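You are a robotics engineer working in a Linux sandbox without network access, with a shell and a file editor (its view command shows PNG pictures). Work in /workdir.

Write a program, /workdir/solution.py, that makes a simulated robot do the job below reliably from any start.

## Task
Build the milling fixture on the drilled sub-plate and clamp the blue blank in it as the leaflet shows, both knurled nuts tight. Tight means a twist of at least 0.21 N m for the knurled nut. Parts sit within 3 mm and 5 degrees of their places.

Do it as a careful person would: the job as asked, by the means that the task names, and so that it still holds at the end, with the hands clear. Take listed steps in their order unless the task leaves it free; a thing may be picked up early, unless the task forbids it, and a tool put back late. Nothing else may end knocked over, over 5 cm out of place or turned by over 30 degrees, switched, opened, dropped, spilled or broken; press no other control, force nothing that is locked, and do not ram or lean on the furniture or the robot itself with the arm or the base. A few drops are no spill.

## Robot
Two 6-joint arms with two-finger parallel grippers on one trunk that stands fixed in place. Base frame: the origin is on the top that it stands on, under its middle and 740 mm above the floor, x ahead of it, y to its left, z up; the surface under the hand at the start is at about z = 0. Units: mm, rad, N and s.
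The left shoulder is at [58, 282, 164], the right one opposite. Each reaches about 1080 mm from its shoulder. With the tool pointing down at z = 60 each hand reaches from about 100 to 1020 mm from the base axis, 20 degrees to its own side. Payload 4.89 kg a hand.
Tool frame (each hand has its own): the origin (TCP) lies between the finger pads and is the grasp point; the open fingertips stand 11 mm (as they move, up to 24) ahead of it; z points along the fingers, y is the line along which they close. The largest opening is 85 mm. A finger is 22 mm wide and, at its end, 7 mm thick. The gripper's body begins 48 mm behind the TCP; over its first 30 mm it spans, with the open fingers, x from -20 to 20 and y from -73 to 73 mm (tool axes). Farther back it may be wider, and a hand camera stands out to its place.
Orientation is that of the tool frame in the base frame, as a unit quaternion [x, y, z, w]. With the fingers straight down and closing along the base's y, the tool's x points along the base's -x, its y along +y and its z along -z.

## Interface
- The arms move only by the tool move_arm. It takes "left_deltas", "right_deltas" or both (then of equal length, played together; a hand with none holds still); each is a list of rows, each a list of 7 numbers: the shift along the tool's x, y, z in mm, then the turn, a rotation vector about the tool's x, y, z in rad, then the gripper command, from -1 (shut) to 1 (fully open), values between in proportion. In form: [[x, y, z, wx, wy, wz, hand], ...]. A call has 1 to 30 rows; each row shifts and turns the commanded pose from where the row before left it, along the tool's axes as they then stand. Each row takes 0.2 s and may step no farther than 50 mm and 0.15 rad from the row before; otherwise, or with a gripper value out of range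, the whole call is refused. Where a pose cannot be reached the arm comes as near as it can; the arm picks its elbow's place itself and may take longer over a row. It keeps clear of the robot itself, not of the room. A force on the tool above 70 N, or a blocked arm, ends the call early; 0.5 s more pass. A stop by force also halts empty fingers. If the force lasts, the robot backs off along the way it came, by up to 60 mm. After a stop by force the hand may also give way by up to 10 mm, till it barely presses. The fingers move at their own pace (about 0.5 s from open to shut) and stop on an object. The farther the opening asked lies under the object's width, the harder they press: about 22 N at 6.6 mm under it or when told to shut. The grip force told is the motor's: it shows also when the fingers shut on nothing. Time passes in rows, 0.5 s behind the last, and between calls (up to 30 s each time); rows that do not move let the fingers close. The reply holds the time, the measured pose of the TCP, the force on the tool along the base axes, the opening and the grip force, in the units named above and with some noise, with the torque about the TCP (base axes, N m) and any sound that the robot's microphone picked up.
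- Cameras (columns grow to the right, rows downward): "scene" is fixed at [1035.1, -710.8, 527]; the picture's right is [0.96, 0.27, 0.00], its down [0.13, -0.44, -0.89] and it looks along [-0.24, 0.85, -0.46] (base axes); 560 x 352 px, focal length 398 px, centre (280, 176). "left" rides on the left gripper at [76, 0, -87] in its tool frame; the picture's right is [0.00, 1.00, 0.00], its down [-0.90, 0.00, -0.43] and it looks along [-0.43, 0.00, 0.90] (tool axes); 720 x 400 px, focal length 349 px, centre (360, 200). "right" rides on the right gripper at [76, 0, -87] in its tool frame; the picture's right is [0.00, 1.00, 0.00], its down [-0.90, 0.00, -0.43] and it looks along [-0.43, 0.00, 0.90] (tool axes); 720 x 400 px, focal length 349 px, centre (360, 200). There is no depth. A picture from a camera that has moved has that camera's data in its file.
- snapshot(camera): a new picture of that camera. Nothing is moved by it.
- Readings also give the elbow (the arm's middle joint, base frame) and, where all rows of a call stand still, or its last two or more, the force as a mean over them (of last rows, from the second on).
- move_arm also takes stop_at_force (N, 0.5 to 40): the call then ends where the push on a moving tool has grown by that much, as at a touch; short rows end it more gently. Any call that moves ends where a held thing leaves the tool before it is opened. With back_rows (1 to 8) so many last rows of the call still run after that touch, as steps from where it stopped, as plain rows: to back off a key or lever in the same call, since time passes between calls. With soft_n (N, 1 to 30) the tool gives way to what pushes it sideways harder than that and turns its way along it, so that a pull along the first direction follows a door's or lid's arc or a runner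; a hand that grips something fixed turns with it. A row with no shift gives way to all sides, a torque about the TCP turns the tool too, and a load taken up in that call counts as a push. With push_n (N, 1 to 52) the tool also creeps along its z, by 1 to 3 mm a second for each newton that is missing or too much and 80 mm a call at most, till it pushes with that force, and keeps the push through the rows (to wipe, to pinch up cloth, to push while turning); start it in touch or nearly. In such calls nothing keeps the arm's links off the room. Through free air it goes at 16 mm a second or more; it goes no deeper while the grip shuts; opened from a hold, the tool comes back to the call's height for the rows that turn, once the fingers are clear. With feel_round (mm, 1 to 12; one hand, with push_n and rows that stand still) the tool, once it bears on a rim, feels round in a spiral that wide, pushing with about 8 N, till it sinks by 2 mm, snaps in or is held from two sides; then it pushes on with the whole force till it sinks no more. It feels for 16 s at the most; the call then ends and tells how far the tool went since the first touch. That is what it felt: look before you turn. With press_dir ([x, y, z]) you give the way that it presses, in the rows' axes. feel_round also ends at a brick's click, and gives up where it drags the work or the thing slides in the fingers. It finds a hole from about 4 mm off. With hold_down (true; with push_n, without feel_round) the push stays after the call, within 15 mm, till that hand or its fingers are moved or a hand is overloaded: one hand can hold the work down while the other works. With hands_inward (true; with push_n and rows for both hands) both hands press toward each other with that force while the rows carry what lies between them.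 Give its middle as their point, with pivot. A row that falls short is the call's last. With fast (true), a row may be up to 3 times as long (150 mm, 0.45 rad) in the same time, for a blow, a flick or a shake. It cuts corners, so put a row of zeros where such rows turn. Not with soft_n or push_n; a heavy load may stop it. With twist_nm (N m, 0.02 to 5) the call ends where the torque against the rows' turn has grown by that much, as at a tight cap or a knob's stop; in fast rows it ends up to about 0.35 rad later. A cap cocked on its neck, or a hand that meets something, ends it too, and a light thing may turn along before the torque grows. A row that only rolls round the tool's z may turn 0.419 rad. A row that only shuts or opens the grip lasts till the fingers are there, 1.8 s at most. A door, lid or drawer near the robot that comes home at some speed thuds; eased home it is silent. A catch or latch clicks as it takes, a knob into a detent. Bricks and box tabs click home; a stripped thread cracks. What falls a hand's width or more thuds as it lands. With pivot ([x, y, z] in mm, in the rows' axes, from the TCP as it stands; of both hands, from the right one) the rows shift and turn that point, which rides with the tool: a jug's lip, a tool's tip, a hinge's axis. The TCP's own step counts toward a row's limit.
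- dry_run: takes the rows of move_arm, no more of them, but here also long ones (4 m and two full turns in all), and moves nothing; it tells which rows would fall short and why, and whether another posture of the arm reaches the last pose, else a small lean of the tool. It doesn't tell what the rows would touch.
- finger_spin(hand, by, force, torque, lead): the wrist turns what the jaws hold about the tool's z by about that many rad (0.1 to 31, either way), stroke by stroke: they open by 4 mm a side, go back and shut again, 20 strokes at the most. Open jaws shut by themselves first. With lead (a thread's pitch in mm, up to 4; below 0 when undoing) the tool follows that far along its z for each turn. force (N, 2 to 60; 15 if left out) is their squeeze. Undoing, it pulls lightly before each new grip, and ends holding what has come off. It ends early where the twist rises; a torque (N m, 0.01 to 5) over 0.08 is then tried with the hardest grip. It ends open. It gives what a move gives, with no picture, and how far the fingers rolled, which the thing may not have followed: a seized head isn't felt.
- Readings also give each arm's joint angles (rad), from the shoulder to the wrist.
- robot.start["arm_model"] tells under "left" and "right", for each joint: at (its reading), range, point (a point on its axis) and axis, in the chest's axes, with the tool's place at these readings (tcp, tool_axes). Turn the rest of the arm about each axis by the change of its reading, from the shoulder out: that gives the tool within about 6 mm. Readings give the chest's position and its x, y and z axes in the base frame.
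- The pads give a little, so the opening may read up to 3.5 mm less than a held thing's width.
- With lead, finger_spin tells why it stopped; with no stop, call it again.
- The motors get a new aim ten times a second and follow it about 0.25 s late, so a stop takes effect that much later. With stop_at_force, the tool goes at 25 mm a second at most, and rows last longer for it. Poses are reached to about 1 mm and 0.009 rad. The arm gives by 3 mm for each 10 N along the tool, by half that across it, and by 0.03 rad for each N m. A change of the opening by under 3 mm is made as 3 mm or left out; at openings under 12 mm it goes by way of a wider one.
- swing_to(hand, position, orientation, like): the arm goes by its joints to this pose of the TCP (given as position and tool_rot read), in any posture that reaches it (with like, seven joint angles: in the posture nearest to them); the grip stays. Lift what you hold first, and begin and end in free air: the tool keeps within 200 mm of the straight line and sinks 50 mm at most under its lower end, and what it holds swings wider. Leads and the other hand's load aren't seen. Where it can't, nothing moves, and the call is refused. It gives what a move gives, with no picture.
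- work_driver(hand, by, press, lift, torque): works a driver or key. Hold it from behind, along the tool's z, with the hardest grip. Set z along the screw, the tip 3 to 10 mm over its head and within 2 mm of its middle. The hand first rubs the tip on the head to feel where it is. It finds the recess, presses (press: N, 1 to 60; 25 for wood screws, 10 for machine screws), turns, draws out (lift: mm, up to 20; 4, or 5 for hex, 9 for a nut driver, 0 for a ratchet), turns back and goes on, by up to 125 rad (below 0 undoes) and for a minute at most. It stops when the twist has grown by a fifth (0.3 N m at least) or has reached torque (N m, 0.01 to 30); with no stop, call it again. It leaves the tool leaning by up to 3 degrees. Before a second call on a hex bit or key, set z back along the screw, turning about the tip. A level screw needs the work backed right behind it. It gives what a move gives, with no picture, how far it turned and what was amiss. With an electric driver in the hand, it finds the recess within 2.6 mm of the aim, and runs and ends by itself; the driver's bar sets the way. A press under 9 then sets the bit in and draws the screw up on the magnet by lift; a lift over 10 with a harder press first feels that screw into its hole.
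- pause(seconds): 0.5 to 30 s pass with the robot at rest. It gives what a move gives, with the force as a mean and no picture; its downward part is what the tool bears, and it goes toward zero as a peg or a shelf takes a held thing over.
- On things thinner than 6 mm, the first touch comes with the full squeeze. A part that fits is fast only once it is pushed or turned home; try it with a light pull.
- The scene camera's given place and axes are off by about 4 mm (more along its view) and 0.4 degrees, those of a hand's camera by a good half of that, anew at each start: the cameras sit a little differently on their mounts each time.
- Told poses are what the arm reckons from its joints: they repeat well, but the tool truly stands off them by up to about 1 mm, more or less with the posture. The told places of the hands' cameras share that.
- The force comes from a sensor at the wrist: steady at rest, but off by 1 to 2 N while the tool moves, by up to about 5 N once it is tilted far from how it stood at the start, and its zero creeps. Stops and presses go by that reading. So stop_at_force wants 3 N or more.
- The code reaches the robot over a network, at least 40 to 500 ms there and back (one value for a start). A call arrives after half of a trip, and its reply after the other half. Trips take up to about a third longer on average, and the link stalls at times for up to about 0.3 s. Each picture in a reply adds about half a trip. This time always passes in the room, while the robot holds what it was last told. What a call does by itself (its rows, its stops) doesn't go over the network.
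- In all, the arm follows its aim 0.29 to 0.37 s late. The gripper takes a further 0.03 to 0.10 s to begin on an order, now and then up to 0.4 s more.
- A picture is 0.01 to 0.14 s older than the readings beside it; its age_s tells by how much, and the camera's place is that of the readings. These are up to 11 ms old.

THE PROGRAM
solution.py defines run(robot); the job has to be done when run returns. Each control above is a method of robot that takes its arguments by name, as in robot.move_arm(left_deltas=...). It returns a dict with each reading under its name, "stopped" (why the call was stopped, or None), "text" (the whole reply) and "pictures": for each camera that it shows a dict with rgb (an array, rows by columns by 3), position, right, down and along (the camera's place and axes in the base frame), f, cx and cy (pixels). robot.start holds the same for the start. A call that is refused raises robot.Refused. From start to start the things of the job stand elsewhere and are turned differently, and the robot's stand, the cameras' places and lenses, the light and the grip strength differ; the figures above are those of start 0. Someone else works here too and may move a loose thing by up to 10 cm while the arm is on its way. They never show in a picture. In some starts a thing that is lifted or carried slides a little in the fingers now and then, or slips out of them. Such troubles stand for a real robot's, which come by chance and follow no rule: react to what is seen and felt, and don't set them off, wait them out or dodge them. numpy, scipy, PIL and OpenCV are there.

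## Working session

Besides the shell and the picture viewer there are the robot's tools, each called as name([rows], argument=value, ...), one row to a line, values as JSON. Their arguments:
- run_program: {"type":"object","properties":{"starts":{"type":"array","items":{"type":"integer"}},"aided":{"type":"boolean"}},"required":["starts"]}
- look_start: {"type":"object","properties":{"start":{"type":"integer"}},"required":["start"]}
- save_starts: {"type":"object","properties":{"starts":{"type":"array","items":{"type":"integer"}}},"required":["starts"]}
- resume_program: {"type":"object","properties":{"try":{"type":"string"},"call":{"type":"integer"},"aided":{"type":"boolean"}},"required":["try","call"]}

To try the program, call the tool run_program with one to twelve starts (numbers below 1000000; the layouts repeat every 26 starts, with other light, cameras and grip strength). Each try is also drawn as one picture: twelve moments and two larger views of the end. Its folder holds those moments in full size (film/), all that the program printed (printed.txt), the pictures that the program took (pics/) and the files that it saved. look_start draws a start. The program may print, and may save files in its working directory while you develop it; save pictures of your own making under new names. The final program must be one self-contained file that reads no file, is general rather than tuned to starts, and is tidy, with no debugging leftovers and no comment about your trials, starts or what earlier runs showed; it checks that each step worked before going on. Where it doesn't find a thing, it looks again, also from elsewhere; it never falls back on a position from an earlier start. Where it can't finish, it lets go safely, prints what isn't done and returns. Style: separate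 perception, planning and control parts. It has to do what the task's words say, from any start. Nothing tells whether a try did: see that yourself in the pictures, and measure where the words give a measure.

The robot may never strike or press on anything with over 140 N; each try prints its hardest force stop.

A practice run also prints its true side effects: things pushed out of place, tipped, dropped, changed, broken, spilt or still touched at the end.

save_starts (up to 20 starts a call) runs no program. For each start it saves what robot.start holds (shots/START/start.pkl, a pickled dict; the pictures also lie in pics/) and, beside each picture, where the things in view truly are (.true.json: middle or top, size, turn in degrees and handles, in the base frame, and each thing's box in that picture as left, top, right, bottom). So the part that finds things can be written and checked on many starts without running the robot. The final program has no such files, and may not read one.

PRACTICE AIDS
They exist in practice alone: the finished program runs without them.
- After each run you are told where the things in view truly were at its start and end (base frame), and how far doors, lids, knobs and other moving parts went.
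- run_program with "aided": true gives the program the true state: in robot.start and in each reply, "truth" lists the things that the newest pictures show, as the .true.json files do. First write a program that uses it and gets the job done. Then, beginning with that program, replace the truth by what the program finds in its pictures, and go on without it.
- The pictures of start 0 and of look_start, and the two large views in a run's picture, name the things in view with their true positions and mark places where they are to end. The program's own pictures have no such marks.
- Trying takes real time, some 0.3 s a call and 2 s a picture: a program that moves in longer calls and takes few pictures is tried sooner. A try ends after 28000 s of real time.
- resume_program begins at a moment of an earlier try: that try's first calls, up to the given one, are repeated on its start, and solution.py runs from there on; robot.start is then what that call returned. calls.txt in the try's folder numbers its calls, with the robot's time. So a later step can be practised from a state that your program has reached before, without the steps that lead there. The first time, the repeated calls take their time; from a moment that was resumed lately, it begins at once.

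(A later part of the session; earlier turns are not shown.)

View /workdir/pics/m.png

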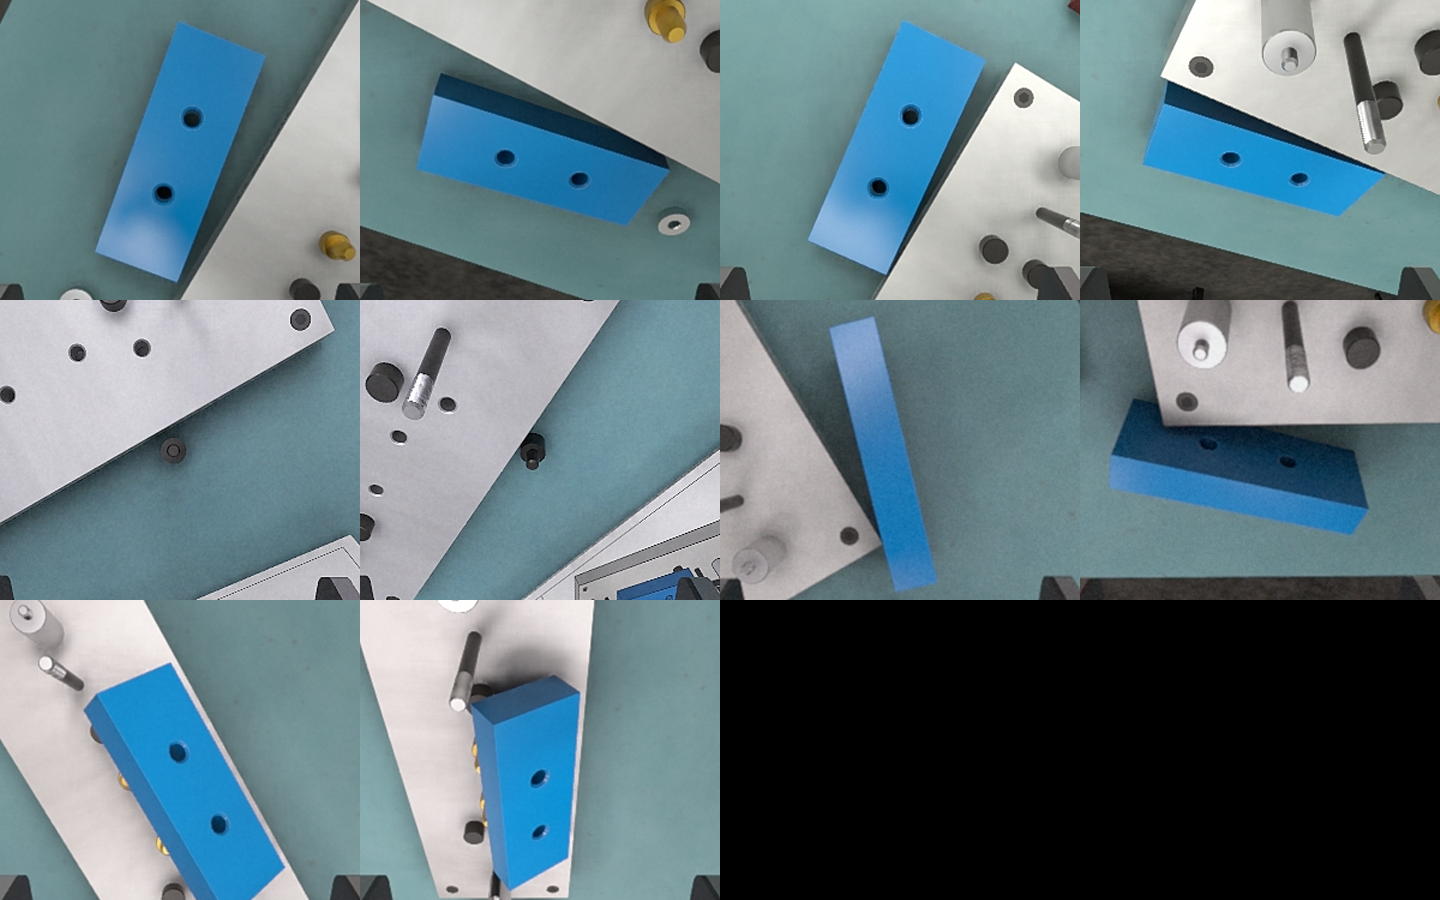

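```bash
cd /workdir && sed -i 's/grep -v "again: CHAOS/grep -v "put CHAOS\\|on CHAOS\\|again: CHAOS/' dev/ev && for s in 78 79 80 81 82 85 87; do echo == $s; W=150 dev/ev 024_start$s | grep -v "PRINT Done"; done
```

```text
== 78
60 CHAOS drop button 0 18
80 id([864.7 -168.6 18. ]y0.0 0.65) v20 button mid[864.7 -168.6 18.5]T [865, -168, 18.0] y-172.0 t0 5.2s
117 CHAOS drop button 14 15
137 id([851.6 51.3 24. ]y0.0 0.67) v28 button mid[851.6 51.3 24.5]T [851, 52, 24.0] y125.0 t0 6.0s
318 > drag blank[993.6 106.8 -0. ]y75.5 M(left c3.3 w70 lean 22>22 tip[-0. -10.2 28.1] to [953.6 146.8 -0. ]y90.5 slide2)
417 CHAOS drop washer 1 17
437 id([932.8 345.5 0. ]y180.0 0.80) v64 washer mid[932.8 345.5 4. ]T [933, 346, 4.0] y159.0 t0 4.2s
505 plan => (M(left c9.1 w30 lean -15>-15 tip[-1.8 0. 4.7] to [725. 100. 0.]y-15.0) False) 12.9s
== 79
227 : the right arm : STOP 5 the held thing left the tool
244 id([841.4 -223.4 27.8]y39.8t90.0 0.65) v41 post mid[853.7 -213.2 27.8]T [850, -214, 28.0] y-50.0 t90 5.8s
244 plan => (M(right c11.4 w20 lean -0>0 tip[-7. 0. 24.] to [717. -366.1 10. ]y120.0t90.0) False) 71.3s
248 : the post is not where it was.
263 id([827.8 -251.7 27.8]y41.1t90.0 0.56) v46 post mid[839.9 -241.2 27.8]T [836, -241, 28.0] y-48.0 t90 4.4s
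263 plan => (M(right c11.4 w55 lean 0>0 tip[-7. 0. 15.5] to [717. -393.9 10. ]y-120.0t90.0) False) 73.6s
274 CHAOS drop post 8 9
294 id([726.7 -395.5 9.8]y55.9t90.0 0.52) v51 post mid[735.7 -382.3 9.8]T [729, -381, 10.0] y-34.0 t90 4.0s
467 CHAOS belief nut[824.4 388.2 -0. ]y119.9 [792.1 396.5 -0. ]y103.7
471 : the nut is not where it was.
486 id([824.7 388.3 -0.1]y-143.9 0.71) v76 nut mid[824.7 388.3 8.9]T [825, 389, 9.0] y167.0 t0 4.3s
== 80
90 CHAOS drop button 1 12
110 id([820.8 62.1 34.9]y-94.5 0.69) v24 button mid[820.8 62.1 35.4]T [819, 61, 36.0] y69.0 t0 5.0s
121 CHAOS drop button 4 5
141 id([832.9 143.8 35. ]y-60.3 0.61) v29 button mid[832.9 143.8 35.5]T [832, 142, 36.0] y73.0 t0 2.8s
153 CHAOS drop button 3 9
173 id([833.4 154. 35. ]y59.8 0.62) v34 button mid[833.4 154. 35.5]T [832, 152, 36.0] y52.0 t0 5.6s
341 : no clear way for the left arm.
341 > set_aside left
359 id([816.3 -210.6 18. ]y-0.0 0.71) v56 post mid[816.3 -210.6 34. ]T [815, -212, 34.0] y174.0 t0 5.4s
371 : no clear way for the left arm.
371 > set_aside left
388 id([816.4 -210.7 53.9]y144.0t180.0 0.62) v61 post mid[816.4 -210.7 37.9]T [815, -212, 34.0] y174.0 t0 5.0s
388 plan => (M(right c18.9 w20 lean 38>-53 tip[0.2 0. 28.6] to [725. -96. 10.]y-90.0t90.0) False) 106.4s
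412 plan => (M(right c11.5 w55 lean 0>0 tip[-7. 0. 15.5] to [717. -93.9 10. ]y-120.0t90.0) False) 105.1s
447 id([730.6 -65.9 10. ]y-119.0t90.0 0.46) v70 post mid[722.9 -79.9 10. ]T [726, -84, 10.0] y151.0 t90 6.3s
447 plan => (M(right c11.7 w20 lean -0>0 tip[-7. 0. 24.] to [717. -93.9 10. ]y-120.0t90.0) False) 114.4s
516 > drag blank[1020.9 119.2 -0. ]y89.6 M(left c3.2 w70 lean -36>-36 tip[2.1 -8.7 30.5] to [980.9 119.2 -0. ]y104.6)
570 id([837.1 113.4 35.5]y90.6 0.62) v87 blank mid[837.1 113.4 47.5]T [836, 111, 48.0] y90.0 t0 18.9s
630 : the left arm : STOP 9 the held thing left the tool
647 id([947.8 129.3 0.6]y-29.6t7.1 0.65) v98 washer mid[947.4 129.5 4.5]T [946, 128, 4.0] y149.0 t0 2.3s
671 CHAOS belief washer[966. 387.7 0. ]y120.1 [958. 302.4 0. ]y113.2
673 : the washer is not where it was.
688 id([965.7 386.7 0.4]y-179.9t5.2 0.59) v106 washer mid[965.5 387. 4.4]T [964, 386, 4.0] y155.0 t0 1.9s
== 81
221 : no clear way for the left arm.
221 > set_aside left
239 id([814.9 -211.5 17.9]y0.0 0.81) v37 post mid[814.9 -211.5 33.9]T [815, -212, 34.0] y163.0 t0 5.4s
251 : no clear way for the left arm.
251 > set_aside left
268 id([815.1 -211.5 18. ]y-0.0 0.79) v42 post mid[815.1 -211.5 34. ]T [815, -212, 34.0] y154.0 t0 5.0s
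316 CHAOS belief blank[1004.1 88.6 -0. ]y78.9 [973.9 37.1 -0. ]y79.4
316 > drag blank[973.9 37.1 -0. ]y79.4 M(left c3.4 w70 lean 22>22 tip[-2.4 -9.9 28.1] to [953.9 97.1 -0. ]y94.4)
321 : the blank is not where it was.
339 id([1003.2 88.9 -0.2]y79.0 0.79) v54 blank mid[1003.2 88.9 11.8]T [1003, 89, 12.0] y79.0 t0 22.6s
339 > drag blank[1003.2 88.9 -0.2]y79.0 M(left c3.8 w70 lean 30>30 tip[0. -9.5 29.5] to [983.2 108.9 -0.2]y109.0)
365 CHAOS drop blank 1 8
385 id([974. 106.3 -0. ]y108.4 0.79) v61 blank mid[974. 106.3 12. ]T [974, 106, 12.0] y108.0 t0 21.7s
400 : the left arm : STOP 6 the held thing left the tool
417 id([888.2 105.3 23.9]y98.6 0.68) v66 blank mid[888.2 105.3 35.9]T [888, 105, 36.0] y99.0 t0 20.7s
530 plan => (M(left c9.3 w30 lean 7>8 tip[-0.9 0. 4.6] to [845. 320. 0.]y180.0) False) 12.4s
585 : the fingers missed the nut.
602 id([956.1 504.9 -0.1]y35.9 0.65) v92 nut mid[956.1 504.9 8.9]T [956, 505, 9.0] y180.0 t0 4.5s
== 82
217 : the post is not where it was.
232 id([835.4 -18.2 24. ]y89.8 0.69) v41 post mid[835.4 -18.2 40. ]T [835, -18, 40.0] y-120.0 t0 6.5s
459 plan => (M(left c9.4 w30 lean -22>-23 tip[-4.5 0. 5.8] to [725. 100. 0.]y-15.0) False) 10.3s
== 85
59 CHAOS drop button 11 13
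79 id([811.5 45.1 35.1]y-20.2 0.73) v20 button mid[811.5 45.1 35.6]T [811, 45, 36.0] y-174.0 t0 5.0s
137 CHAOS drop button 4 8
157 id([830. 55.1 35. ]y19.9 0.77) v31 button mid[830. 55.1 35.5]T [829, 55, 36.0] y-177.0 t0 3.6s
191 CHAOS drop button 12 15
211 id([810.3 -42.6 35.8]y-72.0t180.0 0.72) v39 button mid[810.3 -42.6 35.3]T [810, -42, 36.0] y-157.0 t180 5.7s
211 plan => (M(right c30.1 w16 lean -53>37 tip[-3.3 0. 1.6] to [924.6 -260.2 8. ]y-150.0t90.0) False) 133.3s
236 plan => (M(right c20.4 w24 lean 15>15 tip[-3.6 2. 0. ] to [945.2 -60.4 8. ]y-60.0t90.0) False) 118.0s
335 id([819.9 52. 24. ]y90.1 0.80) v53 button mid[819.9 52. 24.5]T [819, 52, 24.0] y-147.0 t0 5.6s
== 87
421 CHAOS drop washer 5 11
441 id([871.5 310.2 -0.1]y108.2 0.86) v64 washer mid[871.5 310.2 3.9]T [872, 310, 4.0] y169.0 t0 5.4s
461 plan => (M(left c9.2 w30 lean 8>8 tip[-0.9 0. 4.6] to [725. 120. 0.]y165.0) False) 16.9s
482 CHAOS belief nut[899.1 461.9 -0. ]y74.3 [905.5 543. -0. ]y55.0
509 : the nut is not where it was.
524 id([899.5 461.3 0. ]y-160.3 0.71) v78 nut mid[899.5 461.3 9. ]T [900, 461, 9.0] y165.0 t0 5.2s
535 CHAOS drop nut 4 12
555 id([878.8 380.6 -0.1]y71.7 0.69) v83 nut mid[878.8 380.6 8.9]T [879, 381, 9.0] y176.0 t0 4.4s
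593 id([834.3 202. 80. ]y-36.2 0.64) v88 nut mid[834.3 202. 89. ]T [835, 202, 89.0] y118.0 t0 4.3s
```

```bash
cd /workdir && wc -l src/*.py && cat build.sh && ls dev
```

```text
  326 src/a_geometry.py
  563 src/b_perception.py
  415 src/c_planning.py
  139 src/d_control.py
  525 src/e_job.py
 1968 total
#!/bin/bash
# build.sh [final | "chaos settings"]
cd /workdir; cat src/*.py > solution.py
[ "$1" = final ] || cat dev/debug.py >> solution.py
if [ -n "$1" ] && [ "$1" != final ]; then echo "$1" >> solution.py; cat dev/chaos.py >> solution.py; fi
python3 -c "import ast;ast.parse(open('solution.py').read())" && wc -l solution.py
base.py
cal.pkl
chaos.py
debug.py
ev
geo.py
kin.py
lg
lib.py
show.py
sim.py
t1.py
t10.py
t11.py
t12.py
t13.py
t14.py
t15.py
t16.py
t17.py
t18.py
t19.py
t2.py
t20.py
t21.py
t22.py
t23.py
t3.py
t4.py
t5.py
t6.py
t7.py
t8.py
t9.py
x_drop.py
```

```bash
cd /workdir && cat src/a_geometry.py
```

```text
"""Builds the milling fixture on the sub-plate and clamps the blank in it.

The file has five parts: geometry (shapes of the parts), perception (finding them in the hand
cameras' pictures), planning (reach and clearance), control (guarded motions) and the job itself.
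Lengths are in mm, angles in rad, forces in N; poses are 4 x 4 matrices in the base frame.
"""
import itertools
from collections import Counter
from contextlib import suppress
from copy import copy
from dataclasses import dataclass, field
from functools import cache, cached_property

import cv2
import numpy as np
from scipy.optimize import least_squares
from scipy.spatial import ConvexHull
from scipy.spatial.transform import Rotation

# ======================================================================================
# Geometry
# ======================================================================================

UP = np.array([0.0, 0.0, 1.0])
TOOL_DOWN = np.diag([-1.0, 1.0, -1.0])
deg = np.radians


def unit(v):
    return v / np.maximum(np.linalg.norm(v, axis=-1, keepdims=True), 1e-9)


def wrap(angle):
    return (angle + np.pi) % (2 * np.pi) - np.pi


def turn(vector):
    return Rotation.from_rotvec(np.asarray(vector, float)).as_matrix()


def turn_vector(matrix):
    return Rotation.from_matrix(matrix).as_rotvec()


def pose(position=(0, 0, 0), rotation=None):
    result = np.eye(4)
    result[:3, 3] = position
    if rotation is not None:
        result[:3, :3] = rotation
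    return result


def flat_pose(x, y, z=0.0, yaw=0.0):
    return pose((x, y, z), turn((0, 0, yaw)))


def shifted(frame, shift):
    """The pose moved along the base axes."""
    return pose(frame[:3, 3] + shift, frame[:3, :3])


def raised(frame, height):
    return shifted(frame, height * UP)


def backed(tool, distance):
    return shifted(tool, -distance * tool[:3, 2])


def inverse(frame):
    return pose(-frame[:3, :3].T @ frame[:3, 3], frame[:3, :3].T)


def apply(frame, points):
    return np.asarray(points, float) @ frame[:3, :3].T + frame[:3, 3]


def on_all(frames, points):
    """Points placed by each of several poses."""
    return points @ frames[:, :3, :3].transpose(0, 2, 1) + frames[:, None, :3, 3]


def yaw_of(frame):
    return np.arctan2(frame[1, 0], frame[0, 0])


def apart(a, b):
    """Horizontal distance of two poses."""
    return float(np.linalg.norm(a[:2, 3] - b[:2, 3]))


def align(a, b):
    """The smallest rotation that takes direction a to direction b."""
    axis = np.cross(a, b)
    return turn(unit(axis) * np.arctan2(np.linalg.norm(axis), a @ b))


class Round:
    """An upright cylinder or cone, from radius r at z0 to r_top at z1."""

    def __init__(self, r, z0, z1, r_top=None, at=(0.0, 0.0), rims=(True, True)):
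        self.r, self.z0, self.z1 = r, z0, z1
        self.r_top = r if r_top is None else r_top
        self.at, self.rims = np.array(at, float), rims
        self.corners = np.vstack([circle(*at, z0, r, 8.0), circle(*at, z1, self.r_top, 8.0)])[:, :3]

    def distance(self, points):
        side = np.linalg.norm(points[..., :2] - self.at, axis=-1) - max(self.r, self.r_top)
        end = np.maximum(self.z0 - points[..., 2], points[..., 2] - self.z1)
        return np.hypot(np.maximum(side, 0), np.maximum(end, 0)) + np.minimum(np.maximum(side, end), 0)

    def hides(self, eye, points, grow):
        ray, start = points - eye, eye[:2] - self.at
        a, b = (ray[:, :2] ** 2).sum(1) + 1e-9, ray[:, :2] @ start
        square = b * b - a * (start @ start - (min(self.r, self.r_top) + grow) ** 2)
        root = np.sqrt(np.maximum(square, 0))
        ends = (np.array([[self.z0 - grow], [self.z1 + grow]]) - eye[2]) / (ray[:, 2] + 1e-9)
        enter = np.maximum((-b - root) / a, ends.min(0))
        leave = np.minimum((-b + root) / a, ends.max(0))
        return (square > 0) & (np.maximum(enter, 0) < np.minimum(leave, 1))

    def edges(self, eye, step):
        found = [circle(*self.at, z, r, step)
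                 for z, r, drawn in zip((self.z0, self.z1), (self.r, self.r_top), self.rims) if drawn]
        toward = eye[:2] - self.at
        spread = np.arccos(min(1.0, self.r / max(np.linalg.norm(toward), 1e-6)))
        for sign in (-1, 1):
            angle = np.arctan2(toward[1], toward[0]) + sign * spread
            way = np.array([np.cos(angle), np.sin(angle)])
            found.append(segment((*(self.at + way * self.r), self.z0),
                                 (*(self.at + way * self.r_top), self.z1), step))
        return found


class Block:
    """The convex hull of some corners."""

    BEVELS = unit(np.array([v for v in itertools.product((-2, -1, 0, 1, 2), repeat=3)
                            if max(map(abs, v)) == 2], float))

    def __init__(self, corners, drawn=True):
        self.corners = np.array(corners, float)
        hull = ConvexHull(self.corners)
        self.faces = np.unique(hull.equations.round(6), axis=0)
        self.normals = np.vstack([self.faces[:, :3], self.BEVELS])
        self.support = (self.corners @ self.normals.T).max(0)
        on_face = np.abs(self.corners @ self.faces[:, :3].T + self.faces[:, 3]) < 0.01
        pairs = itertools.combinations(range(len(self.corners)), 2) if drawn else ()
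        self.lines = [self.corners[[i, j]] for i, j in pairs if (on_face[i] & on_face[j]).sum() >= 2]

    def distance(self, points):
        return (points @ self.normals.T - self.support).max(-1)

    def hides(self, eye, points, grow):
        height = self.faces[:, :3] @ eye + self.faces[:, 3] - grow
        rate = (points - eye) @ self.faces[:, :3].T + 1e-9
        crossing = -height / rate
        enter = np.where(rate < 0, crossing, 0).max(1)
        leave = np.where(rate > 0, crossing, 1).min(1)
        return np.maximum(enter, 0) < np.minimum(leave, 1)

    def edges(self, eye, step):
        return [segment(a, b, step) for a, b in self.lines]


def box(half_x, half_y, z0, z1, drawn=True):
    return Block(list(itertools.product((-half_x, half_x), (-half_y, half_y), (z0, z1))), drawn)


def circle(x, y, z, r, step):
    """A level circle in short pieces, each a row of its middle and its span."""
    angle = np.linspace(0, 2 * np.pi, max(16, int(2 * np.pi * r / step)), endpoint=False)
    cos, sin, zero = r * np.cos(angle), r * np.sin(angle), np.zeros_like(angle)
    return np.stack([x + cos, y + sin, z + zero, -sin * angle[1], cos * angle[1], zero], 1)


def segment(a, b, step):
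    """A straight line in short pieces, each a row of its middle and its span."""
    a, b = np.array(a, float), np.array(b, float)
    count = int(np.clip(np.linalg.norm(b - a) / step, 1, 40))
    share = (np.arange(count)[:, None] + 0.5) / count
    return np.hstack([a + share * (b - a), np.tile((b - a) / count, (count, 1))])


class Shape:
    """Convex solids, with the rims of holes as (x, y, z, radius) and further lines as pairs of ends."""

    def __init__(self, solids, holes=(), lines=(), step=1.5):
        self.solids, self.step = solids, step
        self.marks = [circle(*hole, 1.5) for hole in holes] + [segment(*line, step) for line in lines]
        self.bores = np.array([hole[:2] for hole in holes] + [s.at for s in solids if isinstance(s, Round)])
        self.corners = corners = np.vstack([solid.corners for solid in solids])
        self.low, self.high = corners.min(0), corners.max(0)
        self.middle = (self.low + self.high) / 2
        self.radius = np.linalg.norm(self.high - self.low) / 2
        self.skin = np.vstack([edge[:, :3] for solid in solids for edge in solid.edges(UP * 1e3, 8.0)]
                              + [segment(*line, 8.0)[:, :3] for line in lines]
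                              + [corners] + [(x, y, self.low[2]) for x, y, _, _ in holes])

    def distance(self, points):
        return np.min([solid.distance(points) for solid in self.solids], axis=0)

    def hides(self, eye, points, grow):
        return np.any([solid.hides(eye, points, grow) for solid in self.solids], axis=0)

    def outline(self, eye):
        """The pieces (n x 6) of the edges that show from the eye."""
        edges = np.vstack([edge for solid in self.solids for edge in solid.edges(eye, self.step)] + self.marks)
        return edges[~self.hides(eye, edges[:, :3] + 1.5 * unit(eye - edges[:, :3]), -0.25)]


# The sub-plate's frame: origin on the table, x along its length toward the single rest button.
PLATE_TOP, STUD_TOP, RACK_TOP, SHANK = 24.0, 90.0, 18.0, 12.0
BUTTON_HOLES = [(58.0, 0.0), (-58.0, -16.0), (-58.0, 16.0)]
PIN_HOLES = [(24.0, 0.0), (-24.0, 0.0)]
POST_HOLES = [(128.0, 0.0), (-128.0, 0.0)]
STUDS = [(92.0, 0.0), (-92.0, 0.0)]
RACK_HOLES = [(x, y) for x in (-66.0, -22.0, 22.0, 66.0) for y in (-25.0, 25.0)]
SCREWS = [(x, y) for x in (-145.0, 145.0) for y in (-47.0, 47.0)]
STRAP_STUD_HOLE, STRAP_HEEL_HOLE = 5.0, -31.0
STAND_TOP, STAND_FOOT, STAND_HEEL = np.array([(-55.5, 0.0, 264.5), (98.0, 0.0, 0.0), (-97.3, 0.0, 2.0)])
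STAND_SIDE = np.array([0.0, 214.0, 0.0])
STAND_LINES = ([(edge - STAND_SIDE, edge + STAND_SIDE) for edge in (STAND_TOP, STAND_FOOT, STAND_HEEL)]
               + [(STAND_FOOT + side, end + side) for end in (STAND_TOP, STAND_HEEL)
                  for side in (STAND_SIDE, -STAND_SIDE)])


def peg(*solids):
    """A part whose origin is the shoulder above its shank."""
    return Shape([Round(3.9, -SHANK + 1, 0, rims=(True, False)), *solids])


def across(points, half_width):
    return [(x, sign * half_width, z) for x, z in points for sign in (-1, 1)]


# Loose parts have their origin in the middle of their underside; a strap's nose points along x.
SHAPES = {
    "plate": Shape([box(160, 62, 0, PLATE_TOP)] + [Round(4, PLATE_TOP, STUD_TOP - 3, at=at) for at in STUDS],
                   [(*at, PLATE_TOP - 0.7, 4.5) for at in BUTTON_HOLES + PIN_HOLES + POST_HOLES]
                   + [(*at, PLATE_TOP + 0.2, 6.0) for at in SCREWS], step=4),
    "rack": Shape([box(88, 45, 0, RACK_TOP)], [(*at, RACK_TOP - 0.5, 4.5) for at in RACK_HOLES], step=4),
    "button": peg(Round(8, 0, 12, 7.6)),
    "pin": peg(Round(8, 0, 10), Round(5, 10, 24, rims=(True, False)), Round(5, 24, 28, 3.5, rims=(False, True))),
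    "post": peg(Round(10, 0, 36), Round(3, 36, 43)),
    "blank": Shape([box(72, 27, 0, 24)], [(*at, 23.5, 5.7) for at in PIN_HOLES], step=3),
    "strap": Shape([Block(across([(-43, 0), (-43, 12), (23, 0), (23, 12)], 13) + across([(43, 0), (43, 5)], 9))],
                   [(STRAP_STUD_HOLE, 0, 11.7, 5.5), (STRAP_HEEL_HOLE, 0, 11.7, 4.5)], step=2),
    "washer": Shape([Round(11.5, 0, 8)], [(0, 0, 7.7, 4.7)]),
    "nut": Shape([Round(10, 0, 6, rims=(True, False)), Round(15, 6, 18)], [(0, 0, 17.7, 4.2)]),
    "stand": Shape([Block(across([(98, 0), (-54.3, 265), (-56.7, 263.6), (95, 0)], 214), drawn=False),
                    box(96, 214, 0, 2, drawn=False),
                    Block(across([(90, 0), (-90, 0), (-40, 228)], 135), drawn=False)], lines=STAND_LINES, step=10),
}
PEGS, BLOCKS = ("button", "pin", "post"), ("blank", "strap")


@dataclass(eq=False)
class Body:
    """A thing in the room, where it was last seen."""
    kind: str
    pose: np.ndarray
    shape: Shape = field(default=None, repr=False)

    def __post_init__(self):
        self.shape = self.shape or SHAPES[self.kind]

    @property
    def middle(self):
        return apply(self.pose, self.shape.middle)

    def distance(self, points, radii=0.0, horizon=40.0):
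        """Distance from spheres; beyond the horizon it is that of the bounding box."""
        local = apply(inverse(self.pose), points)
        outside = np.maximum(np.maximum(self.shape.low - local, local - self.shape.high), 0)
        result = np.sqrt((outside ** 2).sum(-1))
        near = result - radii < horizon
        if near.any():
            result[near] = self.shape.distance(local[near])
        return result - radii


def support_gap(shape, frames, bodies):
    """How far a part hovers at each pose; below zero, how deep it sinks in, holes and studs aside."""
    points = on_all(np.asarray(frames), shape.skin)
    gap = points[..., 2].min(1)
    for body in bodies:
        clear = body.distance(points, horizon=10.0)
        sunk = clear < 0
        if sunk.any() and len(body.shape.bores):
            local = apply(inverse(body.pose), points[sunk])[:, None, :2]
            clear[sunk] *= np.linalg.norm(local - body.shape.bores, axis=2).min(1) > 5.5
        gap = np.minimum(gap, clear.min(1))
    return gap


def is_upright(frame):
    return abs(frame[2, 2]) > 0.995


def fingertip(gap):
    """How far the fingertips stand ahead of the TCP; the linkage carries them forward as they shut."""
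    return np.sqrt(57.5 ** 2 - (gap / 2 - 5.7) ** 2) - 33.0


def finger_spheres(gap):
    """Both fingers as spheres (x, y, z, radius) in the tool frame."""
    half, tip = gap / 2, fingertip(gap)
    one = [(x, half + y, tip, 0) for x in (-11, 0, 11) for y in (0, 7)]
    one += [(x, half + 3.7, tip - z, 3.7) for x in (-7.4, -2.5, 2.5, 7.4) for z in (3.7, 9, 15, 21, 27, 33)]
    one += [(x, half + 7, tip - z, 6.5) for x in (-4.5, 4.5) for z in (12, 20, 28, 36)]
    one += [(x, half + 24, tip - 50, 10) for x in (-5, 5)]
    for share in (0.0, 0.3, 0.6):
        one += [(x, (half + 9) * (1 - share) + 13 * share, (tip - 46) * (1 - share) - 78 * share, 9)
                for x in (-11, 0, 11)]
    for share in (0.35, 0.7, 1.0):
        one.append((0, (half + 24) * (1 - share) + (55 + gap / 12) * share,
                    (tip - 50) * (1 - share) - (63 + gap / 3.6) * share, 14))
    one = np.array(one, float)
    return np.vstack([one, one * (1, -1, 1, 1)])


PALM_SPHERES = np.array([(0, -24, -74, 22), (0, 24, -74, 22), (0, 0, -68, 21), (0, 0, -120, 46),
                         (0, 0, -160, 44), (0, 0, -200, 44), (0, 0, -245, 48), (0, 0, -270, 44),
                         (80, -9, -92, 21), (80, 9, -92, 21), (55, 0, -108, 12),
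                         (-46, -10, -98, 24), (-46, 10, -98, 24)], float)
```

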